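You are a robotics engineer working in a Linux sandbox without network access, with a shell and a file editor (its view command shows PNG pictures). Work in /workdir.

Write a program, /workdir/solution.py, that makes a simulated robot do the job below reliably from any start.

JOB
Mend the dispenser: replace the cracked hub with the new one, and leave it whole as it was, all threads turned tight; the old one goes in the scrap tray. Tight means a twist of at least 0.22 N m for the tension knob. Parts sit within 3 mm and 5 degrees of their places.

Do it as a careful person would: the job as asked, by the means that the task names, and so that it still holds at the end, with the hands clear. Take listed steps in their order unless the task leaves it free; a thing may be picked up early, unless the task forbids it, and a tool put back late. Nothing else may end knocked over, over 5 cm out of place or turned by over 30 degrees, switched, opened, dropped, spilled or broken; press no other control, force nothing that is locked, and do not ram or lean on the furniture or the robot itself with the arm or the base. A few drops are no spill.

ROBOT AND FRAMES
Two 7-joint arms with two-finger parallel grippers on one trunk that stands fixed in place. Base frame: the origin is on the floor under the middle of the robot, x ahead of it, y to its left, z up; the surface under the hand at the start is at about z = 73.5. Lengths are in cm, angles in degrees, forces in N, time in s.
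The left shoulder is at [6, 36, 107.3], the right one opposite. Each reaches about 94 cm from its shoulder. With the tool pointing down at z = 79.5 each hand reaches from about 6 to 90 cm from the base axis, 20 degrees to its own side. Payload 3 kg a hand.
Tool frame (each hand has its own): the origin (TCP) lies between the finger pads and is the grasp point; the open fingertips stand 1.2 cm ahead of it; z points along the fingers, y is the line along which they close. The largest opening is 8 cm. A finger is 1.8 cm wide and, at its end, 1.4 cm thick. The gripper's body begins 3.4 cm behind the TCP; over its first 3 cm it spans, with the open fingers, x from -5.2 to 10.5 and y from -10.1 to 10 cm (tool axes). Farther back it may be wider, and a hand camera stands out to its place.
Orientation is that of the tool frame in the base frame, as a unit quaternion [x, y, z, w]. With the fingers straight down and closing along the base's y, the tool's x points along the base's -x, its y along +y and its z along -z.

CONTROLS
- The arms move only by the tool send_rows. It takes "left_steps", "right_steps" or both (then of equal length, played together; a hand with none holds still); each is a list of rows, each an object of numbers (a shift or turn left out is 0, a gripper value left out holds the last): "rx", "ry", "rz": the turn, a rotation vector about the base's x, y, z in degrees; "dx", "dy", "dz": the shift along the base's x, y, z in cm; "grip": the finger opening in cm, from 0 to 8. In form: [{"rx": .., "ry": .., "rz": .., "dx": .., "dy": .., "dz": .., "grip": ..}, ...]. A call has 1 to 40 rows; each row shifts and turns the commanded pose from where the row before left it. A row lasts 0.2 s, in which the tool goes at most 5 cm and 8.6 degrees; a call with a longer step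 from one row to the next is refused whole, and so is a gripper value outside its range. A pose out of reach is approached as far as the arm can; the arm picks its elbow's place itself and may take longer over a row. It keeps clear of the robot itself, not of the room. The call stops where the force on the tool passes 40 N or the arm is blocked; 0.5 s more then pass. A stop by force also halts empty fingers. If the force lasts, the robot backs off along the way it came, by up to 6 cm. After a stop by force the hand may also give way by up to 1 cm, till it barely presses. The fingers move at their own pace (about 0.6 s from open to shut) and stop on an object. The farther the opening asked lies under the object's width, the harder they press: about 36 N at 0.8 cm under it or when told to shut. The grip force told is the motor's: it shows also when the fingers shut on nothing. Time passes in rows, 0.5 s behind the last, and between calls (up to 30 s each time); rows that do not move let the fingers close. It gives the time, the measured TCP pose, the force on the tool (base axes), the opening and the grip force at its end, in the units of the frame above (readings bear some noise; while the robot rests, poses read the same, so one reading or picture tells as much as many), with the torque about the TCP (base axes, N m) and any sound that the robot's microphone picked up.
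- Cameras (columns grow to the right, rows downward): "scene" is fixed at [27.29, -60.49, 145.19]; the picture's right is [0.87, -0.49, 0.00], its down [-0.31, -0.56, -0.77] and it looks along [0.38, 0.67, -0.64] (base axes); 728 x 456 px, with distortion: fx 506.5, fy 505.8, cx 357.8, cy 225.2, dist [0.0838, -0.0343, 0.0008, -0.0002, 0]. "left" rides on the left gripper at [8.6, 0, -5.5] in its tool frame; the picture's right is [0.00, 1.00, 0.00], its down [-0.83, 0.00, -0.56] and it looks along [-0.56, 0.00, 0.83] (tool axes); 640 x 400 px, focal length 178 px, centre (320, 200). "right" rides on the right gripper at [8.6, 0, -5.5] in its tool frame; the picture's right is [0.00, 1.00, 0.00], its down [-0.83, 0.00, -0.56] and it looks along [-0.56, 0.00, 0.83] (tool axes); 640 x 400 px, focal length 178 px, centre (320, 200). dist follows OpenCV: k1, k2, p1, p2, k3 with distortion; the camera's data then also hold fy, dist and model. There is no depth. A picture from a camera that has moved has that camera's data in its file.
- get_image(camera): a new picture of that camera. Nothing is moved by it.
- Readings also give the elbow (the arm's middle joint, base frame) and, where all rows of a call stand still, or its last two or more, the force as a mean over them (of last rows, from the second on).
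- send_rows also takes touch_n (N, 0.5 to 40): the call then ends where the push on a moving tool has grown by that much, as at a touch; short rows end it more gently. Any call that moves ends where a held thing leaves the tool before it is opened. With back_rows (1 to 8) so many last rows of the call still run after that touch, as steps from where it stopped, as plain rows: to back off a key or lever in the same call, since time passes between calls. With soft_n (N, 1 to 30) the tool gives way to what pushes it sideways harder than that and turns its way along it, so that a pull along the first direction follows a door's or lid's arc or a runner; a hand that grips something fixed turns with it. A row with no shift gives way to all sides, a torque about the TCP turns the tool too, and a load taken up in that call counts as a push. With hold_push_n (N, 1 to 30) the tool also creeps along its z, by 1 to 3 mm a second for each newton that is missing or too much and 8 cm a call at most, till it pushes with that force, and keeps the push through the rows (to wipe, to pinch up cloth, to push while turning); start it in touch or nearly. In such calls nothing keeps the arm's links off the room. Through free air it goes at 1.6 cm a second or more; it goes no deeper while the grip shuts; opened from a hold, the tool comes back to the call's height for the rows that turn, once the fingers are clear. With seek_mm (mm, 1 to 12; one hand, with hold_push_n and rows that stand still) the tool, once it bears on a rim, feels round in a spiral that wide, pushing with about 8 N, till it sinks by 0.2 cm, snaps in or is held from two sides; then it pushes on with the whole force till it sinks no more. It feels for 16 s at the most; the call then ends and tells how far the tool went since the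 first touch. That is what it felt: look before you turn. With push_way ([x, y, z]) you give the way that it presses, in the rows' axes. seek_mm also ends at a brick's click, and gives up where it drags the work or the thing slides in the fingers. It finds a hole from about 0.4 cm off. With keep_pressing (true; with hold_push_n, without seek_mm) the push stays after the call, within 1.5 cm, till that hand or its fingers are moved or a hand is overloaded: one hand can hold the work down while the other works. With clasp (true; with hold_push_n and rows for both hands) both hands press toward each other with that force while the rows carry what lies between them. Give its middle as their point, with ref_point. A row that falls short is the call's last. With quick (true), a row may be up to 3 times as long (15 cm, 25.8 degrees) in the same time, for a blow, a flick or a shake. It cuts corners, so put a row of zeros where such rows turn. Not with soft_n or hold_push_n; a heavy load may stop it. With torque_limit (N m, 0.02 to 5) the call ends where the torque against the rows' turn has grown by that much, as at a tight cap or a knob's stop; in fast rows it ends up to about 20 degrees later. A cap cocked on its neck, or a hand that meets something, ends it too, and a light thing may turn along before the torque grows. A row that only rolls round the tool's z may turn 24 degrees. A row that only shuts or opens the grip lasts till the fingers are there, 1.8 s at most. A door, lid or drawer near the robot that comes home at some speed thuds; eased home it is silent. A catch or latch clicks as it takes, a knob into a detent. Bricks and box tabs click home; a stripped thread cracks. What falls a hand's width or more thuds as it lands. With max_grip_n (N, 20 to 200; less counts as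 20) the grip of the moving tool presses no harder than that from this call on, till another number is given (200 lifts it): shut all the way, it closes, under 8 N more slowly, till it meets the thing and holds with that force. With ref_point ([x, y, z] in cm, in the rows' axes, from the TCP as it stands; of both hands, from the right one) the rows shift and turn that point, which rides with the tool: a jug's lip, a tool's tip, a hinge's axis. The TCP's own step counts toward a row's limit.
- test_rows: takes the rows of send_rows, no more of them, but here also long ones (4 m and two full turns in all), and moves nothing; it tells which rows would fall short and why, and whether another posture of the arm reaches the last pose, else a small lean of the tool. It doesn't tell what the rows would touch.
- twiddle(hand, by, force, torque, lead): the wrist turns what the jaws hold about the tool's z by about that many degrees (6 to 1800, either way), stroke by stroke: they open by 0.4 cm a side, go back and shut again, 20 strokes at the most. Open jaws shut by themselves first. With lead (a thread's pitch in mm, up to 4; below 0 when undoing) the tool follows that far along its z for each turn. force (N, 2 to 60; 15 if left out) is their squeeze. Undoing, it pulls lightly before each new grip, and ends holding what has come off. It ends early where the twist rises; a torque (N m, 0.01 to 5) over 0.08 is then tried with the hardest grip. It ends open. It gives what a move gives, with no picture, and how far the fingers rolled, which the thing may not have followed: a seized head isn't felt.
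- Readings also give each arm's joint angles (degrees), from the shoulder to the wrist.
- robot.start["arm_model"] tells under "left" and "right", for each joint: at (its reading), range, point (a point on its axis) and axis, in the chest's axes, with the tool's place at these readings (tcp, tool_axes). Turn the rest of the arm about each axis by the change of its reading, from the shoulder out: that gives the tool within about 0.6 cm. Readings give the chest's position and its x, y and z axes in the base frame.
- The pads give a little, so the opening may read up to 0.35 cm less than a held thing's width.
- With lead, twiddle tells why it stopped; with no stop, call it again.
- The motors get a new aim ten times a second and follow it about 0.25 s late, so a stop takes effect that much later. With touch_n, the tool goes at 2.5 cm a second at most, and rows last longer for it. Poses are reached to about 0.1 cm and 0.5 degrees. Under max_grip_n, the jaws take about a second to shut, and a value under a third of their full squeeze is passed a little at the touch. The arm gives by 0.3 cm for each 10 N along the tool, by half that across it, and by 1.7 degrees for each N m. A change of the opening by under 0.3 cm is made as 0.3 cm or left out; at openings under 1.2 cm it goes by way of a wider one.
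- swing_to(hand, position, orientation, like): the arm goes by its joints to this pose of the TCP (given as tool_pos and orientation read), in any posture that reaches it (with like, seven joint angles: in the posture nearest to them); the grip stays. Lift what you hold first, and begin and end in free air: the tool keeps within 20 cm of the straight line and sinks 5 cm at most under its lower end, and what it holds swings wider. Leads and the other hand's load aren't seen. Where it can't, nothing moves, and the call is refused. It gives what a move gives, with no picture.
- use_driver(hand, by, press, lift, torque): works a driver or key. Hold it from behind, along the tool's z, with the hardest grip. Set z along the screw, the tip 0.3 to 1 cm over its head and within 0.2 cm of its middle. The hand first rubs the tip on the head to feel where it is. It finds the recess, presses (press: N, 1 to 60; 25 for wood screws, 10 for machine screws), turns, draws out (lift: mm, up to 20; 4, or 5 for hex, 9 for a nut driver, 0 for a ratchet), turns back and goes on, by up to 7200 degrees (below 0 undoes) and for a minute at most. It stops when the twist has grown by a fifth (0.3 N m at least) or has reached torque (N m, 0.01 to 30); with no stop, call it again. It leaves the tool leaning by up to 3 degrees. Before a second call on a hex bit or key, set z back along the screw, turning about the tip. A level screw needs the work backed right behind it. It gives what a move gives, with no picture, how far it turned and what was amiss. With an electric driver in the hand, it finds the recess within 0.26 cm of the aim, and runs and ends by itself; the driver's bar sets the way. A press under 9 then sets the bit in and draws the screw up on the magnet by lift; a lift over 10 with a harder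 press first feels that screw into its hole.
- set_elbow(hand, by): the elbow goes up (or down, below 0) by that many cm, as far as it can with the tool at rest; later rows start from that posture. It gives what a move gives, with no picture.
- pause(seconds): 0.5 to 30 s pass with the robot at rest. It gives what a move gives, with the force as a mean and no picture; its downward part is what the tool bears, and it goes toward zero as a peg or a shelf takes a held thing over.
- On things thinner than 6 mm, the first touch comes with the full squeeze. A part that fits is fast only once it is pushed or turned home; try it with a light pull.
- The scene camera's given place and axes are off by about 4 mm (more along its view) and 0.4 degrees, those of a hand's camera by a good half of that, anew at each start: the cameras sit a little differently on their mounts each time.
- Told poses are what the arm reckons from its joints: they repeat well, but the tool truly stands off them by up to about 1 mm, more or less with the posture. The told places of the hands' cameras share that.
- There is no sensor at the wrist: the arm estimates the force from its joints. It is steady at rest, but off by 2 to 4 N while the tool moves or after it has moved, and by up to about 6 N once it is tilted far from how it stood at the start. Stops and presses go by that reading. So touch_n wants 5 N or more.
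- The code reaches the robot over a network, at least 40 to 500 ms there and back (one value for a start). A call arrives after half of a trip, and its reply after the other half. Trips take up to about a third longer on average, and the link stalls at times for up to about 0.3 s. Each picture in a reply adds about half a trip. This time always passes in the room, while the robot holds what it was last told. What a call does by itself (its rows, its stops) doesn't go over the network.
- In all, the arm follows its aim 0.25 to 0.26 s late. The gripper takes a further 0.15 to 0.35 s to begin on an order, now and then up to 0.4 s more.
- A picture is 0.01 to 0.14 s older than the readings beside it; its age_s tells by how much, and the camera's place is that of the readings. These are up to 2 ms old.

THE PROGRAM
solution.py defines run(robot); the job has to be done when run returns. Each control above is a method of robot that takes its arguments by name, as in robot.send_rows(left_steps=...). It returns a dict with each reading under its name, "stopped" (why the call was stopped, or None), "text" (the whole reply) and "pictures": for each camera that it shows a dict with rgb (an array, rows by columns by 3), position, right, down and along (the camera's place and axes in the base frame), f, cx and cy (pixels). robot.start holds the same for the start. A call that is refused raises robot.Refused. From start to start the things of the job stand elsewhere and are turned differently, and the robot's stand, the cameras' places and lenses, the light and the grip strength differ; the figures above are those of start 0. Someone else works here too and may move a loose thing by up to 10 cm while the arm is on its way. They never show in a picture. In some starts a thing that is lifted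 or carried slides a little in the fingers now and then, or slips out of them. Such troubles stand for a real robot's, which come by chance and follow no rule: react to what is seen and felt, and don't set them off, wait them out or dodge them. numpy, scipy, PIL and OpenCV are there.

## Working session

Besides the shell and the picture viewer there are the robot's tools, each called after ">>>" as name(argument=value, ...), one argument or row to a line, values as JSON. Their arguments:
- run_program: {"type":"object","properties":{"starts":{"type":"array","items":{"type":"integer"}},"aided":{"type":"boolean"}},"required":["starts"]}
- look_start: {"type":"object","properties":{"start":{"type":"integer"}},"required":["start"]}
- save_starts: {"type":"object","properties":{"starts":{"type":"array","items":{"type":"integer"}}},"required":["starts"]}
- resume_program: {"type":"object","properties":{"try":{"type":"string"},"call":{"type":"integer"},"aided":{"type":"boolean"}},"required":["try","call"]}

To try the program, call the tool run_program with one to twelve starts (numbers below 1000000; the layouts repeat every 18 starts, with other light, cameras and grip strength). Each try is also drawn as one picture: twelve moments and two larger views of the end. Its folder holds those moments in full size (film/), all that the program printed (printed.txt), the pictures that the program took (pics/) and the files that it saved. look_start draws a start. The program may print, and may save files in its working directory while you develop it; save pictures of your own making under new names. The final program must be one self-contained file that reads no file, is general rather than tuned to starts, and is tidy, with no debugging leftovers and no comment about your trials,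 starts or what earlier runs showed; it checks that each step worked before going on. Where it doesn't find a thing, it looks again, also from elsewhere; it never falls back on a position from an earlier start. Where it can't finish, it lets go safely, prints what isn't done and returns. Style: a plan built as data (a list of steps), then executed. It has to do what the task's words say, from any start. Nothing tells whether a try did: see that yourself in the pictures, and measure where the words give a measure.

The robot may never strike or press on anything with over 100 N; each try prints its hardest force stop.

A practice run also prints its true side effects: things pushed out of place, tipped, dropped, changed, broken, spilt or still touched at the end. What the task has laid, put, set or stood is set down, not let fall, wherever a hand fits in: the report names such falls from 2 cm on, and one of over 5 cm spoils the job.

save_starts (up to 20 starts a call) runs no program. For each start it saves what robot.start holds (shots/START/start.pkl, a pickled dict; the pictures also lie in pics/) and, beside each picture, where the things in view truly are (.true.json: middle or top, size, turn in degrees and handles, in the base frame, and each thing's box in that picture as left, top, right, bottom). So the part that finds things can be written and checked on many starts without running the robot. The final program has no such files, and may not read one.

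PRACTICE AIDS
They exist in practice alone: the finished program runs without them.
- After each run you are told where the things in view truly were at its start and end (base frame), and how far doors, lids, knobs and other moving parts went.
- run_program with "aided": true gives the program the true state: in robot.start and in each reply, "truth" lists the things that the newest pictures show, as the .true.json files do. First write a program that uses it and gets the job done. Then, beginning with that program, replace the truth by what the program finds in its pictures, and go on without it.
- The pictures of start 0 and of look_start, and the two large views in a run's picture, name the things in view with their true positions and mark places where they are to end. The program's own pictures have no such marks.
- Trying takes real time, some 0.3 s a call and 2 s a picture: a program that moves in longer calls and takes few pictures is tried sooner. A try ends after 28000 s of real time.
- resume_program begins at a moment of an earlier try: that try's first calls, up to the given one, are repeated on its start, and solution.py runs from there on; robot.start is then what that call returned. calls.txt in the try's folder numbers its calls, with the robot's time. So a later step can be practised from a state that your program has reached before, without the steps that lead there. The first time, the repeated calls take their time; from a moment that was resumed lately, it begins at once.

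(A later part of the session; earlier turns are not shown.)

```bash
cd /workdir; cut -c1-230 runs/013_start2/dev.txt | sed -n 1,400p | grep -v plan_put | awk 'NR>20' | head -c 28000
```

```text
   confirm [0.2s] #18 True m[1.   6.69] new hub [78.19 -8.38 75.  ] tilt 0.0 err [-0.11  0.02 -0.  ] ttilt 0
   confirm [0.2s] #18 True m[1.   4.35] tray [ 60.88 -21.16  75.25] tilt 0.0 err [-0.12 -0.16  0.05] ttilt 0
MOUNT scene [-0.087, 0.082, -0.128, -0.021, -0.029, -0.066]
>>> Done: check the cameras.
   choose [0.9s] knob->table left cost 0.04 az 165 Grasp(angle=0, height=2.3, ahead=0, width=4.1)
#20 t48 send_rows l 12 {} -> [64.57, 15.59, 106.48] F[-3.5, 0.8, -1.0] Mz0.14 w8.01 
#21 t51 swing_to l 0 {} -> [63.6, 6.6, 106.55] F[-1.7, 1.0, -1.2] Mz0.09 w8.01 
   confirm [0.0s] #23 True m[0.86 1.39] foot [63.5   6.59 83.3 ] tilt 0.0 err [-0.2  -0.01  0.  ] ttilt 0
#24 t53 send_rows l 3 {} -> [63.46, 6.62, 100.66] F[-1.3, -0.6, -0.9] Mz-0.06 w7.59 
   confirm [0.0s] #25 True m[0.93 1.21] foot [63.53  6.62 83.3 ] tilt 0.0 err [-0.17  0.02  0.  ] ttilt 0
#26 t55 send_rows l 9 {'touch_n': 9} -> [63.62, 6.64, 96.12] F[-1.2, -1.9, 1.1] Mz0.22 w7.59 
#27 t58 send_rows l 7 {'touch_n': 7} -> [63.51, 6.65, 94.54] F[-0.4, -1.3, -0.5] Mz0.16 w7.59 
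#28 t60 send_rows l 1 {} -> [63.52, 6.67, 94.55] F[-0.4, -1.4, -0.5] Mz0.17 w4.2 
#29 t125 twiddle l 0 {'by': -1000, 'torque': 0.8, 'lead': -1.5} -> [63.66, 6.56, 94.89] F[-0.7, 0.9, -1.2] Mz0.09 w6.41 fingers rolled: -810.0 / strokes: 6
#30 t190 twiddle l 0 {'by': -1000, 'torque': 0.8, 'lead': -1.5} -> [63.66, 6.61, 95.19] F[-0.7, 0.0, -0.9] Mz0.06 w6.41 fingers rolled: -720.0 / strokes: 5
#31 t223 twiddle l 0 {'by': -1000, 'torque': 0.8, 'lead': -1.5} -> [63.58, 6.63, 95.83] F[-1.4, 0.9, -3.3] Mz0.03 w4.23 fingers rolled: -360.0 / strokes: 3 / stopped: it has come off its thread and is still held
#32 t224 send_rows l 1 {} -> [63.58, 6.63, 95.82] F[-1.5, 0.9, -3.3] Mz0.04 w4.2 
#33 t226 send_rows l 4 {'touch_n': 14} -> [63.58, 6.64, 97.41] F[-2.2, 0.6, -1.0] Mz0.05 w4.2 
#34 t229 send_rows l 12 {} -> [63.6, 6.63, 97.36] F[-0.1, 0.2, -1.8] Mz0.21 w4.2 
   measure_load [0.0s] #35 True in hand [-0.04 -0.05  2.19] axis [0.4 1. ] knob [63.56  6.59 96.5 ] tilt 0.9 err [-0.04 -0.01  0.  ] ttilt 2
#36 t236 send_rows l 25 {} -> [47.0, 20.12, 80.76] F[-0.5, -0.8, 0.8] Mz-0.01 w4.2 
   measure_load [0.0s] #38 True in hand [-0.   -0.07  2.16] axis [-0.1  1.7] knob [46.87 20.08 79.86] tilt 0.9 err [-0.03 -0.02  0.06] ttilt 1
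#39 t239 send_rows l 9 {'touch_n': 7} -> [47.06, 19.99, 76.45] F[-0.8, -1.7, -0.6] Mz-0.02 w4.2 
#40 t241 send_rows l 11 {'touch_n': 6} -> [47.03, 19.98, 75.74] F[-1.5, -1.6, 1.0] Mz-0.03 w4.2 stopped in row 7 (left hand): TOUCH the row's line, as far along as the tool got
   lower [0.0s] 0.08
#41 t242 send_rows l 1 {} -> [47.03, 19.98, 75.74] F[-1.3, -1.7, 0.7] Mz-0.03 w6.19 
#42 t244 send_rows l 5 {} -> [46.93, 19.73, 81.72] F[0.9, 0.9, -1.7] Mz0.16 w6.19 
   confirm [0.1s] #43 True m[1. 2.] knob [46.97 19.93 74.86] tilt 0.0 err [-0.03 -0.07  0.06] ttilt 0
>>> Done: undo the knob and put it aside.
   choose [1.0s] grip->table left cost 0.04 az 165 Grasp(angle=0, height=6.2, ahead=0, width=3.35)
#44 t249 send_rows l 13 {} -> [47.0, 19.79, 106.54] F[-0.5, 0.1, -1.9] Mz0.16 w6.19 
#45 t251 swing_to l 0 {} -> [63.55, 6.62, 106.48] F[-1.8, 1.0, 0.1] Mz0.02 w6.19 
   confirm [0.0s] #47 True m[0.86 1.39] foot [63.54  6.62 83.3 ] tilt 0.0 err [-0.16  0.02  0.  ] ttilt 0
#48 t253 send_rows l 4 {} -> [63.53, 6.58, 97.13] F[0.1, -0.2, 1.0] Mz0.19 w6.8 
   confirm [0.0s] #49 True m[0.93 1.21] foot [63.55  6.64 83.3 ] tilt 0.0 err [-0.15  0.04  0.  ] ttilt 0
#50 t256 send_rows l 10 {'touch_n': 9} -> [63.57, 6.63, 92.48] F[0.1, -1.2, -2.3] Mz0.13 w6.8 
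#51 t258 send_rows l 6 {'touch_n': 7} -> [63.54, 6.6, 90.95] F[0.8, 0.9, 0.2] Mz0.14 w6.8 
#52 t260 send_rows l 1 {} -> [63.53, 6.62, 90.96] F[0.9, 1.1, -0.5] Mz0.18 w3.39 
#53 t265 send_rows l 21 {'touch_n': 14} -> [63.5, 6.64, 101.25] F[-1.3, -1.1, -2.5] Mz0.02 w3.39 
   measure_load [0.0s] #54 True in hand [-0.24  0.06  6.12] axis [-0.4 -0.5] grip [63.72  6.58 98.86] tilt 0.8 err [ 0.12 -0.02  0.06] ttilt 0
#55 t272 send_rows l 25 {} -> [43.75, -1.0, 84.6] F[-1.8, -0.8, -2.5] Mz0.19 w3.39 
   measure_load [0.0s] #57 True in hand [-0.29  0.03  6.13] axis [-0.3 -0.3] grip [43.98 -1.05 82.17] tilt 0.1 err [ 0.08 -0.05 -0.03] ttilt 0
#58 t275 send_rows l 9 {'touch_n': 7} -> [43.71, -0.87, 80.37] F[0.2, -1.4, -0.7] Mz0.41 w3.39 
#59 t277 send_rows l 11 {'touch_n': 6} -> [43.73, -0.89, 79.69] F[-0.7, -1.2, -0.1] Mz0.38 w3.39 stopped in row 8 (left hand): TOUCH the row's line, as far along as the tool got
   lower [0.0s] 0.06
#60 t278 send_rows l 1 {} -> [43.73, -0.89, 79.69] F[-0.7, -1.3, -0.4] Mz0.39 w5.4 
#61 t280 send_rows l 5 {} -> [43.71, -0.86, 85.72] F[-0.4, 0.0, -1.4] Mz-0.01 w5.4 
   confirm [0.0s] #62 True m[1.   1.48] grip [43.83 -0.92 77.25] tilt 0.0 err [-0.07 -0.02  0.05] ttilt 0
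>>> Done: lift off the grip.
   choose [2.2s] roll->table left cost 0.09 az -90 Grasp(angle=78, height=6.4, ahead=0.3, width=5.3)
#63 t286 send_rows l 12 {} -> [43.63, -0.82, 106.47] F[0.0, -0.6, -1.2] Mz-0.06 w5.4 
#64 t289 swing_to l 0 {} -> [63.51, 12.83, 106.5] F[-2.6, -1.6, -0.8] Mz0.0 w5.4 
   confirm [0.0s] #66 True m[0.82 0.96] foot [63.55  6.7  83.3 ] tilt 0.0 err [-0.15  0.1   0.  ] ttilt 0
#67 t292 send_rows l 10 {} -> [63.52, 12.8, 83.84] F[-3.3, -0.2, 0.9] Mz0.41 w8.01 
   confirm [0.0s] #68 True m[0.91 1.3 ] foot [63.57  6.63 83.3 ] tilt 0.0 err [-0.13  0.03  0.  ] ttilt 0
#69 t295 send_rows l 10 {'touch_n': 9} -> [63.67, 8.42, 83.01] F[-3.5, -0.4, 0.9] Mz0.27 w8.01 
#70 t297 send_rows l 7 {'touch_n': 7} -> [63.6, 6.93, 82.69] F[-3.7, -0.4, 0.1] Mz0.29 w8.01 
#71 t299 send_rows l 1 {} -> [63.6, 6.95, 82.68] F[-3.7, -0.5, 0.1] Mz0.31 w5.32 
#72 t307 send_rows l 38 {'touch_n': 14} -> [63.58, 6.94, 101.67] F[-2.9, -1.5, -1.1] Mz0.16 w5.32 
   measure_load [0.0s] #73 True in hand [-6.33 -0.04  1.46] axis [78.5 -0.2] plug [ 63.61   6.75 102.24] tilt 0.6 err [ 0.01  0.15 -0.06] ttilt 0
#74 t316 send_rows l 31 {} -> [55.9, 38.2, 84.99] F[-2.4, -0.3, -0.8] Mz0.18 w5.32 
   measure_load [0.0s] #76 True in hand [-6.33 -0.05  1.45] axis [78.5 -0.1] plug [55.89 38.01 85.56] tilt 0.2 err [-0.11  0.11 -0.04] ttilt 1
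#77 t319 send_rows l 9 {'touch_n': 7} -> [55.99, 38.2, 80.73] F[-2.2, -1.4, -0.4] Mz0.07 w5.32 
#78 t321 send_rows l 11 {'touch_n': 6} -> [56.0, 38.18, 79.97] F[-3.6, -1.3, 0.0] Mz0.25 w5.32 stopped in row 8 (left hand): TOUCH the row's line, as far along as the tool got
   lower [0.0s] -0.02
#79 t322 send_rows l 1 {} -> [56.0, 38.18, 79.98] F[-3.5, -1.2, 0.2] Mz0.25 w7.31 
#80 t324 send_rows l 5 {} -> [55.97, 44.13, 81.15] F[-2.2, -1.8, -0.1] Mz0.11 w7.31 
   confirm [0.0s] #81 True m[0.94 2.  ] plug [56.02 37.91 80.6 ] tilt 0.0 err [-0.08  0.01 -0.  ] ttilt 0
>>> Done: lift off the roll with its plug.
   choose [0.6s] cracked hub->tray left cost 0.17 az -105 Grasp(angle=67, height=2.55, ahead=0.45, width=3.55)
#82 t328 send_rows l 14 {} -> [56.04, 44.12, 106.49] F[-3.8, -2.5, -0.1] Mz0.19 w7.31 
#83 t331 swing_to l 0 {} -> [65.05, 12.53, 106.55] F[-1.8, -0.2, -0.1] Mz0.18 w7.31 
   confirm [0.0s] #85 True m[0.8 2. ] foot [63.52  6.68 83.3 ] tilt 0.0 err [-0.18  0.08  0.  ] ttilt 0
#86 t335 send_rows l 11 {} -> [65.1, 12.28, 80.24] F[-1.3, -1.3, 1.4] Mz0.04 w7.0 
   confirm [0.0s] #87 True m[0.76 1.68] foot [63.6   6.67 83.3 ] tilt 0.0 err [-0.1   0.07  0.  ] ttilt 0
#88 t338 send_rows l 9 {'touch_n': 9} -> [64.14, 8.43, 78.52] F[-2.3, -0.8, 1.1] Mz0.2 w7.0 
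#89 t340 send_rows l 7 {'touch_n': 7} -> [63.69, 7.0, 77.94] F[-3.5, -0.1, 0.9] Mz0.4 w7.0 
#90 t342 send_rows l 1 {} -> [63.7, 7.02, 77.94] F[-3.6, -0.2, 0.9] Mz0.41 w3.56 
#91 t351 send_rows l 40 {'touch_n': 14} -> [63.69, 7.05, 97.98] F[-2.2, -0.8, -1.4] Mz0.25 w3.56 
   measure_load [0.0s] #92 True in hand [-2.44 -0.01  1.35] axis [66.9  0.1] cracked hub [63.58  6.74 96.66] tilt 0.1 err [-0.02  0.14 -0.04] ttilt 0
#93 t358 send_rows l 28 {} -> [60.82, -21.41, 82.89] F[-1.0, 0.1, 1.0] Mz0.23 w3.56 
   measure_load [0.0s] #95 True in hand [-2.41 -0.    1.33] axis [67.  -0.1] cracked hub [ 60.87 -21.18  81.58] tilt 26.1 err [-0.03  0.12  0.08] ttilt 26
#96 t361 send_rows l 9 {'touch_n': 7} -> [60.86, -21.44, 78.55] F[-0.4, 0.1, -1.0] Mz0.04 w3.56 
#97 t364 send_rows l 11 {'touch_n': 6} -> [60.92, -21.46, 77.76] F[-1.4, 0.1, -1.0] Mz0.08 w3.56 stopped in row 9 (left hand): TOUCH the row's line, as far along as the tool got
   lower [0.0s] -0.04
#98 t365 send_rows l 1 {} -> [60.87, -21.43, 77.77] F[-1.0, -0.1, -1.9] Mz0.08 w5.57 
#99 t367 send_rows l 5 {} -> [61.79, -17.6, 82.27] F[-1.3, -0.4, -1.3] Mz0.04 w5.57 
   confirm [0.0s] #100 True m[1. 2.] cracked hub [ 60.94 -21.03  75.4 ] tilt 0.0 err [-0.06  0.07  0.  ] ttilt 0
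>>> Done: put the cracked hub in the scrap tray.
   choose [6.8s] new hub->table left cost 0.57 az 15 Grasp(angle=np.float64(41.99999990675704), height=2.55, ahead=0.2, width=3.55)
#101 t377 send_rows l 13 {} -> [61.84, -17.63, 106.49] F[-0.5, -0.1, -2.4] Mz-0.15 w5.57 
#102 t382 swing_to l 0 {} -> [74.14, -9.47, 106.55] F[-1.7, 0.0, -1.3] Mz-0.03 w5.57 
   confirm [0.0s] #104 True m[1.   1.04] new hub [78.14 -8.4  75.  ] tilt 0.0 err [-0.16 -0.   -0.  ] ttilt 0
#105 t386 send_rows l 11 {} -> [74.2, -9.5, 80.74] F[-1.4, -2.1, -0.5] Mz0.37 w7.06 
   confirm [0.0s] #106 True m[1. 2.] new hub [78.16 -8.4  75.  ] tilt 0.0 err [-0.14  0.   -0.  ] ttilt 0
#107 t389 send_rows l 10 {'touch_n': 9} -> [77.13, -8.66, 77.27] F[-0.7, 0.4, -0.2] Mz0.01 w7.06 
#108 t391 send_rows l 6 {'touch_n': 7} -> [78.05, -8.44, 76.17] F[-1.8, -0.7, 0.0] Mz0.13 w7.06 
#109 t393 send_rows l 1 {} -> [78.03, -8.45, 76.16] F[-2.0, -0.6, 0.1] Mz0.12 w3.5 
#110 t394 send_rows l 5 {} -> [78.04, -8.44, 81.24] F[-0.4, -2.0, -1.6] Mz0.11 w3.5 
   measure_load [0.0s] #111 True in hand [-1.64 -0.01  2.08] axis [42.2  0.2] new hub [78.17 -8.37 80.06] tilt 0.1 err [-0.13  0.03  0.06] ttilt 0
#112 t404 send_rows l 40 {} -> [74.34, 48.94, 97.76] F[0.3, -1.7, -1.5] Mz0.12 w3.5 
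#113 t408 send_rows l 13 {} -> [73.87, 52.93, 81.22] F[-2.0, -1.6, -0.3] Mz0.02 w3.5 
   measure_load [0.0s] #115 True in hand [-1.64 -0.01  2.08] axis [42.3  0.2] new hub [73.9  53.1  80.03] tilt 0.1 err [-0.1  -0.    0.03] ttilt 0
#116 t411 send_rows l 9 {'touch_n': 7} -> [73.88, 52.87, 76.82] F[-2.0, -1.8, 0.0] Mz0.04 w3.5 
#117 t413 send_rows l 11 {'touch_n': 6} -> [73.96, 52.9, 76.18] F[-1.4, -2.6, 2.3] Mz0.09 w3.5 stopped in row 8 (left hand): TOUCH the row's line, as far along as the tool got
   lower [0.0s] 0.04
#118 t414 send_rows l 1 {} -> [73.96, 52.9, 76.18] F[-1.4, -2.5, 2.2] Mz0.09 w5.52 
#119 t416 send_rows l 6 {} -> [71.03, 50.09, 80.58] F[-0.7, -1.3, -0.3] Mz-0.11 w5.52 
   confirm [0.0s] #120 True m[1. 2.] new hub [74.04 53.07 75.  ] tilt 0.0 err [-0.16 -0.03  0.  ] ttilt 0
   choose [0.5s] new hub->rod left cost 0.13 az -60 Grasp(angle=67, height=2.55, ahead=0.45, width=3.55)
#121 t421 send_rows l 14 {} -> [71.01, 50.04, 106.57] F[-1.6, -2.8, -0.9] Mz0.31 w5.52 
#122 t425 swing_to l 0 {} -> [71.09, 58.23, 106.5] F[-3.6, -1.6, 0.5] Mz0.32 w5.52 
   confirm [0.0s] #124 True m[1.   1.09] new hub [74.   53.19 75.  ] tilt 0.0 err [-0.2   0.09  0.  ] ttilt 0
#125 t429 send_rows l 11 {} -> [71.12, 58.3, 79.0] F[-3.1, -0.5, 2.2] Mz0.33 w7.0 
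   confirm [0.0s] #126 True m[1. 2.] new hub [74.04 53.16 75.  ] tilt 0.0 err [-0.16  0.06  0.  ] ttilt 0
#127 t432 send_rows l 10 {'touch_n': 9} -> [73.23, 54.75, 77.35] F[-0.7, -1.8, 0.1] Mz0.06 w7.0 
#128 t434 send_rows l 7 {'touch_n': 7} -> [73.81, 53.57, 76.74] F[-3.2, 0.3, 1.4] Mz0.36 w7.0 
#129 t436 send_rows l 1 {} -> [73.81, 53.55, 76.75] F[-3.6, 0.1, 1.3] Mz0.4 w3.53 
#130 t438 send_rows l 5 {} -> [73.76, 53.55, 81.69] F[0.5, -1.5, 0.8] Mz0.06 w3.53 
   measure_load [0.0s] #131 True in hand [-2.81 -0.01  1.68] axis [67.1 -0.1] new hub [73.94 53.13 79.92] tilt 0.2 err [-0.16  0.13 -0.08] ttilt 0
#132 t445 send_rows l 26 {} -> [67.18, 20.2, 88.5] F[-1.6, 0.2, -0.5] Mz0.13 w3.53 
   confirm [0.0s] #134 True m[0.95 2.  ] foot [63.55  6.55 83.3 ] tilt 0.0 err [-0.15 -0.05  0.  ] ttilt 0
   measure_load [0.0s] #134 True in hand [-2.82 -0.01  1.68] axis [67.   0.1] new hub [67.2  20.3  86.69] tilt 19.1 err [ 0.    0.1  -0.01] ttilt 19
#135 t449 send_rows l 14 {} -> [63.73, 7.19, 98.28] F[-3.1, 0.6, -0.8] Mz0.42 w3.53 
   measure_load [0.0s] #136 True in hand [-2.84 -0.01  1.71] axis [67.   0.1] new hub [63.55  6.67 96.51] tilt 0.2 err [-0.05  0.07 -0.09] ttilt 0
#137 t450 send_rows l 3 {'touch_n': 7} -> [63.73, 7.19, 97.19] F[-4.0, 0.3, 0.9] Mz0.24 w3.53 
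   measure_load [0.0s] #138 True in hand [-2.85 -0.01  1.71] axis [67.   0.1] new hub [63.58  6.72 95.42] tilt 0.2 err [-0.02  0.12 -0.08] ttilt 0
#139 t452 send_rows l 2 {} -> [63.75, 7.19, 96.99] F[-3.6, 0.2, 0.5] Mz0.31 w3.53 
#140 t455 send_rows l 13 {'touch_n': 6} -> [63.74, 7.11, 95.15] F[-3.5, -1.0, 0.9] Mz0.35 w3.53 
#141 t462 send_rows l 32 {'touch_n': 13} -> [63.77, 7.15, 79.07] F[-2.3, 0.4, -2.0] Mz0.33 w3.53 
#142 t465 send_rows l 11 {'touch_n': 6} -> [63.76, 7.15, 78.41] F[-1.1, -2.5, -1.4] Mz0.1 w3.53 stopped in row 8 (left hand): TOUCH the row's line, as far along as the tool got
   lower [0.0s] -0.08
#143 t466 send_rows l 1 {} -> [63.76, 7.15, 78.4] F[-1.0, -2.5, -1.8] Mz0.1 w5.52 
#144 t468 send_rows l 6 {} -> [65.1, 12.51, 80.72] F[-1.2, -1.7, 0.8] Mz-0.04 w5.52 
   confirm [0.0s] #145 True m[0.73 1.39] foot [63.62  6.65 83.3 ] tilt 0.0 err [-0.08  0.05  0.  ] ttilt 0
>>> Done: fit the new hub.
   choose [0.5s] roll->rod left cost 0.10 az -90 Grasp(angle=78, height=6.4, ahead=0.3, width=5.3)
#146 t472 send_rows l 14 {} -> [65.11, 12.49, 106.46] F[-4.0, -0.2, -1.9] Mz0.28 w5.52 
#147 t474 swing_to l 0 {} -> [55.99, 44.14, 106.52] F[-1.9, -2.2, 0.6] Mz0.11 w5.52 
   confirm [0.0s] #149 True m[0.92 1.24] plug [55.97 38.03 80.6 ] tilt 0.0 err [-0.13  0.13 -0.  ] ttilt 0
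#150 t477 send_rows l 11 {} -> [56.02, 44.15, 81.26] F[-1.5, -0.2, 1.7] Mz0.03 w8.01 
   confirm [0.0s] #151 True m[0.95 2.  ] plug [56.02 37.99 80.6 ] tilt 0.0 err [-0.08  0.09 -0.  ] ttilt 0
#152 t480 send_rows l 10 {'touch_n': 9} -> [56.15, 39.82, 80.36] F[-3.5, -1.0, -0.8] Mz0.33 w8.01 
#153 t482 send_rows l 7 {'touch_n': 7} -> [56.07, 38.33, 79.98] F[-3.1, -0.2, 0.6] Mz0.17 w8.01 
#154 t484 send_rows l 1 {} -> [56.08, 38.34, 79.97] F[-2.8, -0.9, 0.4] Mz0.21 w5.29 
#155 t486 send_rows l 5 {} -> [56.04, 38.3, 84.99] F[-2.0, 0.3, -1.3] Mz-0.06 w5.29 
   measure_load [0.0s] #156 True in hand [-6.31 -0.    1.58] axis [78.8 -0.3] plug [56.02 37.94 85.57] tilt 0.8 err [-0.08  0.14 -0.03] ttilt 0
#157 t491 send_rows l 18 {} -> [67.26, 20.19, 88.54] F[-2.0, -1.7, -2.9] Mz0.29 w5.29 
   confirm [0.0s] #159 True m[0.76 2.  ] foot [63.53  6.54 83.3 ] tilt 0.0 err [-0.17 -0.06  0.  ] ttilt 0
   measure_load [0.0s] #159 True in hand [-6.29 -0.    1.67] axis [78.7 -0.3] plug [67.03 19.5  88.81] tilt 30.8 err [-0.07  0.1   0.01] ttilt 30
#160 t495 send_rows l 16 {} -> [63.77, 7.01, 101.62] F[-2.0, 0.4, -0.4] Mz0.04 w5.29 
   measure_load [0.0s] #161 True in hand [-6.29 -0.    1.67] axis [78.8 -0.3] plug [ 63.64   6.58 102.23] tilt 0.2 err [-0.06  0.08  0.03] ttilt 1
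#162 t500 send_rows l 18 {'touch_n': 7} -> [63.79, 6.99, 94.77] F[-3.8, -0.4, 1.0] Mz0.28 w5.29 
   measure_load [0.0s] #163 True in hand [-6.29 -0.    1.66] axis [78.8 -0.3] plug [63.66  6.57 95.34] tilt 0.2 err [-0.04  0.07 -0.06] ttilt 1
#164 t501 send_rows l 1 {} -> [63.78, 7.1, 94.52] F[-3.4, -0.6, 0.2] Mz0.15 w5.29 
#165 t505 send_rows l 13 {'touch_n': 6} -> [63.75, 7.1, 92.7] F[-1.3, -1.3, -0.2] Mz-0.07 w5.29 
#166 t509 send_rows l 19 {'touch_n': 13} -> [63.77, 7.06, 83.38] F[-3.0, -1.5, 0.3] Mz0.28 w5.29 
#167 t511 send_rows l 11 {'touch_n': 6} -> [63.83, 7.02, 82.68] F[-3.2, 0.0, 0.8] Mz0.25 w5.29 stopped in row 8 (left hand): TOUCH the row's line, as far along as the tool got
   lower [0.0s] -0.01
#168 t513 send_rows l 1 {} -> [63.84, 7.03, 82.68] F[-2.9, 0.0, 0.6] Mz0.25 w7.31 
#169 t514 send_rows l 5 {} -> [65.23, 12.78, 83.87] F[-2.8, -0.5, -0.2] Mz0.12 w7.31 
   confirm [0.0s] #170 True m[0.9 1.3] foot [63.57  6.59 83.3 ] tilt 0.0 err [-0.13 -0.01  0.  ] ttilt 0
>>> Done: fit the roll.
>>> Done: fit the plug.
   choose [0.4s] grip->rod left cost 0.07 az 150 Grasp(angle=0, height=6.2, ahead=0, width=3.35)
#171 t518 send_rows l 13 {} -> [65.28, 12.76, 106.54] F[-2.6, -0.6, -0.9] Mz0.17 w7.31 
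#172 t521 swing_to l 0 {} -> [43.86, -0.89, 106.53] F[-1.3, 0.4, -3.7] Mz0.03 w7.31 
   confirm [0.0s] #174 True m[1.   0.72] grip [43.81 -0.91 77.25] tilt 0.0 err [-0.09 -0.01  0.05] ttilt 0
#175 t524 send_rows l 9 {} -> [43.83, -0.88, 85.74] F[-0.4, -2.2, -1.0] Mz0.45 w6.89 
   confirm [0.0s] #176 True m[1.   1.48] grip [43.82 -0.91 77.25] tilt 0.0 err [-0.08 -0.01  0.05] ttilt 0
#177 t527 send_rows l 10 {'touch_n': 9} -> [43.81, -0.95, 81.2] F[-0.2, -0.7, -0.9] Mz0.2 w6.89 
#178 t529 send_rows l 7 {'touch_n': 7} -> [43.86, -0.89, 79.8] F[-1.2, -0.2, -0.1] Mz-0.04 w6.89 
#179 t531 send_rows l 1 {} -> [43.89, -0.95, 79.81] F[-1.3, -0.1, 0.2] Mz0.01 w3.3 
#180 t533 send_rows l 5 {} -> [43.88, -0.87, 84.78] F[0.4, -0.7, -1.3] Mz0.33 w3.3 
   measure_load [0.0s] #181 True in hand [-0.16  0.    6.29] axis [-0.4 -0.1] grip [43.98 -0.97 82.22] tilt 0.6 err [ 0.08 -0.07  0.02] ttilt 0
#182 t539 send_rows l 25 {} -> [63.39, 6.68, 101.45] F[-0.6, -2.0, -1.5] Mz0.13 w3.3 
   confirm [0.0s] #184 True m[0.88 1.3 ] foot [63.56  6.62 83.3 ] tilt 0.0 err [-0.14  0.02  0.  ] ttilt 0
   measure_load [0.0s] #184 True in hand [-0.19 -0.01  6.31] axis [-0.4  0.1] grip [63.56  6.56 98.84] tilt 0.2 err [ 0.16 -0.04 -0.06] ttilt 1
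#185 t541 send_rows l 4 {} -> [63.39, 6.68, 101.45] F[-0.5, -2.0, -1.4] Mz0.12 w3.28 
   measure_load [0.0s] #186 True in hand [-0.17 -0.01  6.3 ] axis [-0.5  0.1] grip [63.55  6.56 98.85] tilt 0.2 err [ 0.15 -0.04 -0.05] ttilt 1
#187 t543 send_rows l 4 {'touch_n': 7} -> [63.37, 6.76, 100.25] F[0.9, -0.2, -1.7] Mz0.2 w3.28 
   measure_load [0.0s] #188 True in hand [-0.18 -0.01  6.31] axis [-0.5  0.1] grip [63.51  6.62 97.66] tilt 0.2 err [ 0.11 -0.08 -0.04] ttilt 1
#189 t545 send_rows l 2 {} -> [63.5, 6.78, 99.96] F[1.2, -0.5, -0.9] Mz0.2 w3.28 
#190 t548 send_rows l 13 {'touch_n': 6} -> [63.48, 6.71, 98.18] F[4.0, -2.8, 0.8] Mz0.03 w3.28 
#191 t551 send_rows l 13 {'touch_n': 13} -> [63.56, 6.66, 91.9] F[0.8, -5.7, 1.8] Mz0.08 w3.28 
#192 t553 send_rows l 12 {'touch_n': 6} -> [63.55, 6.72, 91.64] F[0.3, -4.3, -4.2] Mz0.01 w3.28 stopped in row 4 (left hand): TOUCH the row's line, as far along as the tool got
#193 t555 send_rows l 10 {'touch_n': 9} -> [63.54, 6.72, 91.14] F[3.4, -3.7, -1.0] Mz0.12 w3.28 stopped in row 8 (left hand): TOUCH the row's line, as far along as the tool got
   lower [0.0s] 0.04
#194 t557 send_rows l 1 {} -> [63.58, 6.71, 91.11] F[-1.5, -1.3, 0.0] Mz0.12 w5.29 
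#195 t559 send_rows l 5 {} -> [63.27, 6.78, 97.15] F[-0.3, 0.0, -0.3] Mz-0.19 w5.29 
   confirm [0.0s] #196 True m[0.9  1.21] foot [63.57  6.62 83.3 ] tilt 0.0 err [-0.13  0.02  0.  ] ttilt 0
>>> Done: fit the grip.
   choose [0.4s] knob->rod left cost 0.07 az 165 Grasp(angle=0, height=2.3, ahead=0, width=4.1)
#197 t562 send_rows l 7 {} -> [63.3, 6.85, 106.55] F[-0.8, -0.3, -2.5] Mz0.18 w5.29 
#198 t564 swing_to l 0 {} -> [46.97, 19.93, 106.54] F[1.7, -1.4, -1.0] Mz0.09 w5.29 
   confirm [0.0s] #200 True m[1.   0.88] knob [46.89 20.   74.86] tilt 0.0 err [-0.11 -0.    0.06] ttilt 0
#201 t567 send_rows l 10 {} -> [46.97, 20.03, 81.85] F[-0.2, 0.1, -1.8] Mz-0.02 w7.59 
   confirm [0.0s] #202 True m[1. 2.] knob [46.97 19.92 74.86] tilt 0.0 err [-0.03 -0.08  0.06] ttilt 0
#203 t570 send_rows l 9 {'touch_n': 9} -> [47.13, 19.97, 77.39] F[0.1, 0.1, -0.5] Mz0.1 w7.59 
#204 t572 send_rows l 7 {'touch_n': 7} -> [47.03, 19.94, 75.81] F[-1.8, -0.3, 0.2] Mz-0.01 w7.59 
#205 t574 send_rows l 1 {} -> [47.03, 19.94, 75.82] F[-1.8, -0.4, 0.3] Mz-0.01 w4.2 
#206 t576 send_rows l 5 {} -> [46.96, 19.96, 80.76] F[1.9, 0.6, -2.1] Mz-0.06 w4.2 
   measure_load [0.1s] #207 True in hand [-0.01 -0.01  2.23] axis [0.1 0. ] knob [46.92 19.91 79.86] tilt 0.3 err [-0.08  0.01  0.06] ttilt 0
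#208 t582 send_rows l 25 {} -> [63.6, 6.65, 97.35] F[-0.3, -0.4, -1.9] Mz0.17 w4.2 
   confirm [0.0s] #210 True m[0.91 1.21] foot [63.54  6.65 83.3 ] tilt 0.0 err [-0.16  0.05  0.  ] ttilt 0
   measure_load [0.0s] #210 True in hand [-0.04 -0.01  2.25] axis [0.7 0.2] knob [63.58  6.63 96.42] tilt 0.8 err [-0.02  0.03  0.02] ttilt 0
#211 t584 send_rows l 4 {} -> [63.6, 6.65, 97.35] F[-0.5, 0.0, -0.7] Mz0.17 w4.2 
   measure_load [0.0s] #212 True in hand [-0.03 -0.01  2.25] axis [0.6 0.3] knob [63.56  6.64 96.44] tilt 0.1 err [-0.04  0.04  0.04] ttilt 1
#213 t586 send_rows l 3 {'touch_n': 7} -> [63.53, 6.65, 96.15] F[0.8, 0.3, -0.7] Mz0.16 w4.2 
   measure_load [0.0s] #214 True in hand [-0.03 -0.    2.25] axis [0.6 0.2] knob [63.46  6.64 95.21] tilt 0.4 err [-0.04  0.04  0.01] ttilt 1
#215 t587 send_rows l 1 {} -> [63.64, 6.65, 95.93] F[0.5, 0.3, -1.2] Mz0.17 w4.2 
#216 t589 send_rows l 10 {'touch_n': 6} -> [63.67, 6.66, 95.33] F[0.5, 0.8, -0.8] Mz0.19 w4.2 stopped in row 6 (left hand): TOUCH the row's line, as far along as the tool got
   lower [0.0s] -0.02
#217 t646 twiddle l 0 {'by': 900, 'torque': 0.33, 'lead': 1.5} -> [63.74, 6.64, 94.99] F[0.0, -1.5, -1.9] Mz0.2 w6.41 fingers rolled: 900.0 / strokes: 6
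#218 t721 twiddle l 0 {'by': 900, 'torque': 0.33, 'lead': 1.5} -> [63.65, 6.61, 94.58] F[0.4, -0.7, -0.1] Mz0.16 w6.41 fingers rolled: 825.0 / strokes: 7 / stopped: the twist at the wrist rose to the torque asked for
#219 t734 twiddle l 0 {'by': 900, 'torque': 0.33, 'lead': 1.5} -> [63.65, 6.62, 94.59] F[0.8, -0.8, 0.7] Mz0.07 w6.41 fingers rolled: 1.0 / strokes: 2 / stopped: the twist at the wrist rose to the torque asked for
#220 t736 send_rows l 5 {} -> [63.74, 6.65, 100.63] F[2.0, -2.2, -2.9] Mz0.16 w7.0 
>>> Done: screw the knob on tight.
#221 t738 send_rows l 6 {} -> [63.78, 6.62, 106.47] F[-0.8, -1.2, -1.8] Mz-0.06 w7.0 
#222 t741 swing_to l 0 {} -> [38.03, 56.04, 106.54] F[0.5, -3.3, -0.4] Mz0.12 w7.0 
>>> Done: take the hands away.
{'swing_to': 69, 'get_image': 79, 'send_rows': 718, 'twiddle': 877} real 1779 cpu 33
```

```bash
cd /workdir; echo ==7; grep -n -A22 'choose.*cracked hub' runs/013_start7/dev.txt | cut -c1-200 | grep -v plan_put | head -50; echo ==9; grep -A22 'choose.*cracked hub' runs/013_start9/dev.txt | cut -c1-200 | grep -v plan_put | tail -22 | head -16; echo ==13;  cut -c1-220 runs/013_start13/dev.txt | tail -42 | head -32
```

```text
==7
101:   choose [0.9s] cracked hub->tray left cost 0.23 az -90 Grasp(angle=67, height=2.55, ahead=0.45, width=3.55)
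102-#82 t315 send_rows l 14 {} -> [54.32, 52.84, 106.51] F[-1.6, 2.5, -1.2] Mz0.5 w7.32 
103-#83 t317 swing_to l 0 {} -> [64.15, 18.95, 106.57] F[-0.9, 1.6, -0.6] Mz0.38 w7.32 
104-   confirm [0.1s] #85 False m[0.16 0.43] plug [55.98 46.85 80.6 ] tilt 0.0 err [-0.02  0.05 -0.  ] ttilt 0
105-   search [0.0s] #85 False roll
106-   confirm [0.0s] #85 True m[0.78 2.  ] foot [64.25 13.04 83.3 ] tilt 0.0 err [0.05 0.04 0.  ] ttilt 0
107-#86 t320 send_rows l 11 {} -> [64.33, 19.12, 80.23] F[-0.6, 0.8, -1.1] Mz0.55 w7.02 
108-   confirm [0.0s] #87 True m[0.76 1.89] foot [64.2  13.06 83.3 ] tilt 0.0 err [0.   0.06 0.  ] ttilt 0
109-#88 t323 send_rows l 10 {'touch_n': 9} -> [64.2, 14.87, 78.54] F[-0.4, 1.8, -0.3] Mz0.37 w7.02 
110-#89 t325 send_rows l 7 {'touch_n': 7} -> [64.26, 13.47, 77.91] F[-0.5, 1.9, -1.0] Mz0.52 w7.02 
111-#90 t326 send_rows l 1 {} -> [64.25, 13.47, 77.9] F[-0.4, 2.0, -1.1] Mz0.52 w3.54 
112-#91 t335 send_rows l 40 {'touch_n': 14} -> [64.23, 13.48, 97.88] F[-0.6, 1.1, -2.0] Mz0.33 w3.54 
113-   measure_load [0.0s] #92 True in hand [-2.34 -0.01  1.33] axis [67. -0.] cracked hub [64.3  13.15 96.69] tilt 0.0 err [ 0.    0.15 -0.01] ttilt 0
115-#93 t341 send_rows l 26 {} -> [65.73, -11.23, 82.76] F[-1.1, -0.6, -0.9] Mz0.49 w3.54 
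116-   confirm [0.1s] #95 False m[0.   0.43] plug [55.98 46.85 80.6 ] tilt 0.0 err [-0.02  0.05 -0.  ] ttilt 0
117-   search [0.0s] #95 False roll
118-   measure_load [0.0s] #95 False in hand [-2.34 -0.01  1.33] axis [67. -0.] cracked hub [ 65.91 -11.09  81.53] tilt 26.1 err [0.11 0.11 0.03] ttilt 26
119-#96 t344 send_rows l 9 {'touch_n': 7} -> [65.74, -11.14, 78.45] F[0.1, 0.0, -0.1] Mz0.39 w3.54 
120-#97 t346 send_rows l 11 {'touch_n': 6} -> [65.81, -11.1, 77.7] F[1.9, 0.3, -0.9] Mz0.35 w3.54 stopped in row 9 (left hand): TOUCH the row's line, as far along as the tool got
121-   lower [0.0s] -0.06
122-#98 t347 send_rows l 1 {} -> [65.75, -11.15, 77.7] F[1.6, -0.1, -0.7] Mz0.34 w5.55 
123-#99 t349 send_rows l 6 {} -> [67.71, -7.68, 82.25] F[-0.2, -1.0, 0.1] Mz0.35 w5.55 
--
135:   choose [1.1s] cracked hub->tray right cost 1.08 az -45 Grasp(angle=np.float64(168.0000002565377), height=0.5, ahead=0.2, width=5.95)
136-#109 t365 swing_to l 0 {} -> [37.99, 56.03, 106.47] F[0.1, -0.1, 0.2] Mz0.23 w8.01 
137-#110 t369 swing_to r 0 {} -> [66.45, -10.91, 106.5] F[1.0, -0.2, 0.3] Mz0.13 w8.01 
138-   confirm [0.1s] #112 False m[-0.    0.49] plug [55.98 46.85 80.6 ] tilt 0.0 err [-0.02  0.05 -0.  ] ttilt 0
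139-   search [0.4s] #112 False roll
140-   confirm [0.0s] #112 None m[0. 0.] cracked hub [65.52 -9.94 75.  ] tilt 180.0 err [-0.48  0.86 -0.4 ] ttilt 0
141-#113 t373 send_rows r 10 {} -> [66.4, -10.93, 82.12] F[-0.6, -2.1, -0.6] Mz-0.01 w8.01 
142-   confirm [0.0s] #114 None m[0. 0.] cracked hub [65.52 -9.94 75.  ] tilt 180.0 err [-0.48  0.86 -0.4 ] ttilt 0
143-#115 t375 send_rows r 10 {'touch_n': 9} -> [65.72, -10.14, 77.65] F[0.7, -1.5, 0.8] Mz0.02 w8.01 
144-#116 t377 send_rows r 6 {'touch_n': 7} -> [65.66, -10.01, 76.26] F[-1.7, -2.6, 1.0] Mz0.09 w8.01 
145-#117 t378 send_rows r 1 {} -> [65.59, -10.01, 76.19] F[-1.0, -2.3, 0.4] Mz0.18 w0.0 
146->>> While trying to put the cracked hub in the scrap tray: the jaws shut to 0.0 cm instead of 6.0 cm on the cracked hub.
147-#118 t380 send_rows r 1 {} -> [65.59, -10.0, 76.19] F[-0.9, -2.3, 0.5] Mz0.19 w7.98 
148-#119 t384 send_rows r 15 {} -> [66.39, -10.91, 106.48] F[1.4, -1.2, -0.7] Mz0.09 w7.98 
153:   choose [1.6s] cracked hub->tray right cost 1.08 az -45 Grasp(angle=np.float64(168.0000002565377), height=0.5, ahead=0.2, width=5.95)
154-#120 t386 swing_to r 0 {} -> [66.4, -10.87, 106.56] F[1.7, -1.7, -1.0] Mz0.15 w7.98 
155-   confirm [0.1s] #122 True m[0.41 1.03] cracked hub [64.4  -8.65 75.  ] tilt 180.0 err [-3.7   5.95 -0.4 ] ttilt 0
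156->>> The cracked hub has been moved.
157-   confirm [0.0s] #122 False m[-0.01  0.51] plug [55.98 46.85 80.6 ] tilt 0.0 err [-0.02  0.05 -0.  ] ttilt 0
158-   search [0.3s] #122 False roll
159->>> While trying to put the cracked hub in the scrap tray: things are no longer where the move was planned for.
160-#123 t387 send_rows r 1 {} -> [66.4, -10.88, 106.55] F[1.7, -1.8, -1.1] Mz0.15 w7.98 
161->>> While trying to put the cracked hub in the scrap tray: no way was found to move the cracked hub.
162-#124 t389 send_rows r 1 {} -> [66.4, -10.88, 106.55] F[1.8, -1.7, -1.1] Mz0.17 w7.98 
163->>> While trying to put the cracked hub in the scrap tray: no way was found to move the cracked hub.
164-#125 t391 send_rows r 1 {} -> [66.4, -10.88, 106.55] F[1.7, -1.8, -1.1] Mz0.19 w7.98 
165->>> While trying to put the cracked hub in the scrap tray: no way was found to move the cracked hub.
==9
   choose [0.9s] cracked hub->tray left cost 0.20 az -90 Grasp(angle=67, height=2.55, ahead=0.45, width=3.55)
#82 t330 send_rows l 14 {} -> [51.43, 52.94, 106.54] F[2.2, 2.1, -1.0] Mz-0.11 w7.29 
#83 t331 swing_to l 0 {} -> [69.57, 27.03, 106.54] F[1.0, 1.7, 1.2] Mz0.05 w7.29 
   confirm [0.0s] #85 True m[0.81 2.  ] foot [69.61 21.14 83.3 ] tilt 0.0 err [ 0.01 -0.06  0.  ] ttilt 0
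#86 t335 send_rows l 11 {} -> [69.56, 27.07, 80.19] F[0.1, 1.8, -0.1] Mz0.01 w6.98 
   confirm [0.0s] #87 True m[0.75 1.58] foot [69.57 21.21 83.3 ] tilt 0.0 err [-0.03  0.01  0.  ] ttilt 0
#88 t338 send_rows l 9 {'touch_n': 9} -> [69.52, 23.08, 78.47] F[1.4, 0.1, 0.6] Mz0.1 w6.98 
#89 t340 send_rows l 7 {'touch_n': 7} -> [69.61, 21.66, 77.94] F[0.7, 1.5, -1.4] Mz0.11 w6.98 
#90 t343 send_rows l 1 {} -> [69.61, 21.68, 77.95] F[0.5, 1.6, -1.3] Mz0.11 w3.47 
#91 t351 send_rows l 40 {'touch_n': 14} -> [69.59, 21.61, 97.93] F[0.5, 0.5, -0.7] Mz0.07 w3.47 
   measure_load [0.0s] #92 True in hand [-2.38  0.    1.42] axis [67.1  0.1] cracked hub [69.59 21.19 96.67] tilt 0.1 err [-0.01 -0.01 -0.03] ttilt 0
#93 t359 send_rows l 30 {} -> [66.02, -11.31, 82.95] F[0.5, 2.3, 1.2] Mz0.05 w3.47 
   measure_load [0.0s] #95 True in hand [-3.92 -0.16  3.34] axis [78.   0.2] cracked hub [ 66.18 -11.51  78.98] tilt 36.9 err [ 0.18 -0.31 -2.62] ttilt 26
#96 t362 send_rows l 5 {'touch_n': 7} -> [65.84, -10.3, 81.13] F[2.0, 1.8, -0.7] Mz-0.03 w3.47 
#97 t365 send_rows l 11 {'touch_n': 6} -> [65.86, -10.27, 79.41] F[2.1, 1.3, 1.2] Mz0.02 w3.47 
   lower [0.0s] -0.95
==13
   plan_put [0.4s] knob->table cost 0.38 az -150 spot [47.  -7.  74.9] tilt 0
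   choose [0.8s] knob->table right cost 0.05 az -150 Grasp(angle=0, height=2.3, ahead=0, width=4.1)
#20 t52 send_rows r 12 {} -> [59.89, 3.77, 106.51] F[0.3, 0.1, -1.9] Mz-0.27 w7.99 
#21 t54 swing_to r 0 {} -> [67.19, -1.58, 106.5] F[-0.5, 0.3, 0.2] Mz0.1 w7.99 
   confirm [0.0s] #23 True m[0.86 1.39] foot [67.17 -1.58 83.3 ] tilt 0.0 err [-0.03  0.02  0.  ] ttilt 0
#24 t56 send_rows r 3 {} -> [67.15, -1.54, 100.57] F[-1.1, 1.2, -0.5] Mz0.14 w7.6 
   confirm [0.0s] #25 True m[0.89 1.3 ] foot [67.17 -1.58 83.3 ] tilt 0.0 err [-0.03  0.02  0.  ] ttilt 0
#26 t60 send_rows r 9 {'touch_n': 9} -> [67.16, -1.56, 96.1] F[0.3, 1.3, 0.3] Mz0.01 w7.6 
#27 t62 send_rows r 7 {'touch_n': 7} -> [67.17, -1.56, 94.62] F[1.4, 1.1, 1.3] Mz-0.09 w7.6 
#28 t64 send_rows r 1 {} -> [67.18, -1.58, 94.63] F[0.3, -0.1, 0.9] Mz-0.11 w4.1 
#29 t132 twiddle r 0 {'by': -1000, 'torque': 0.8, 'lead': -1.5} -> [67.11, -1.61, 95.01] F[1.6, 0.3, 0.4] Mz0.07 w6.28 fingers rolled: -930.0 / strokes: 6
#30 t196 twiddle r 0 {'by': -1000, 'torque': 0.8, 'lead': -1.5} -> [67.17, -1.56, 95.33] F[1.6, -0.1, 0.6] Mz-0.07 w6.19 fingers rolled: -720.0 / strokes: 5
#31 t213 twiddle r 0 {'by': -1000, 'torque': 0.8, 'lead': -1.5} -> [67.15, -1.72, 95.85] F[1.8, 1.1, -0.7] Mz-0.25 w4.09 fingers rolled: -180.0 / strokes: 2 / stopped: it has come off its thread and is still held
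#32 t214 send_rows r 1 {} -> [67.14, -1.72, 95.84] F[1.9, 1.0, -0.6] Mz-0.24 w4.09 
#33 t216 send_rows r 4 {'touch_n': 14} -> [67.13, -1.73, 97.51] F[0.9, 0.0, 0.4] Mz-0.04 w4.09 
#34 t218 send_rows r 19 {} -> [67.15, -1.75, 97.47] F[1.1, 0.9, 0.7] Mz-0.04 w4.09 right hand out of reach, approached as far as the arm can: row 5 (row 5: joint 7 at its end (1 is at the shoulder); short by 0.0 cm and 7
   measure_load [0.0s] #35 True in hand [ 0.05 -0.    2.27] axis [0.6 0.1] knob [67.11 -1.66 96.55] tilt 0.3 err [-0.09  0.04  0.05] ttilt 1
   plan_put [0.6s] knob->table none
>>> While trying to undo the knob and put it aside: no way was found to put the knob down.
   measure_load [0.0s] #36 True in hand [ 0.04 -0.01  2.28] axis [0.7 0. ] knob [67.08 -1.67 96.53] tilt 0.3 err [-0.12  0.03  0.03] ttilt 1
   plan_put [0.7s] knob->table none
>>> While trying to undo the knob and put it aside: no way was found to put the knob down.
   measure_load [0.0s] #37 True in hand [ 0.05 -0.    2.27] axis [ 0.6 -0. ] knob [67.08 -1.66 96.54] tilt 0.3 err [-0.12  0.04  0.04] ttilt 1
   plan_put [0.6s] knob->table none
>>> While trying to undo the knob and put it aside: no way was found to put the knob down.
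   measure_load [0.1s] #38 True in hand [ 0.05 -0.    2.27] axis [ 0.6 -0.1] knob [67.09 -1.66 96.54] tilt 0.4 err [-0.11  0.04  0.04] ttilt 1
   plan_put [0.7s] knob->table none
>>> While trying to undo the knob and put it aside: no way was found to put the knob down.
   measure_load [0.0s] #39 True in hand [ 0.06 -0.    2.26] axis [ 0.5 -0. ] knob [67.09 -1.66 96.54] tilt 0.3 err [-0.11  0.04  0.04] ttilt 1
   plan_put [0.6s] knob->table none
>>> While trying to undo the knob and put it aside: no way was found to put the knob down.
   measure_load [0.0s] #40 True in hand [ 0.06 -0.    2.26] axis [ 0.4 -0. ] knob [67.09 -1.66 96.55] tilt 0.4 err [-0.11  0.04  0.05] ttilt 1
```

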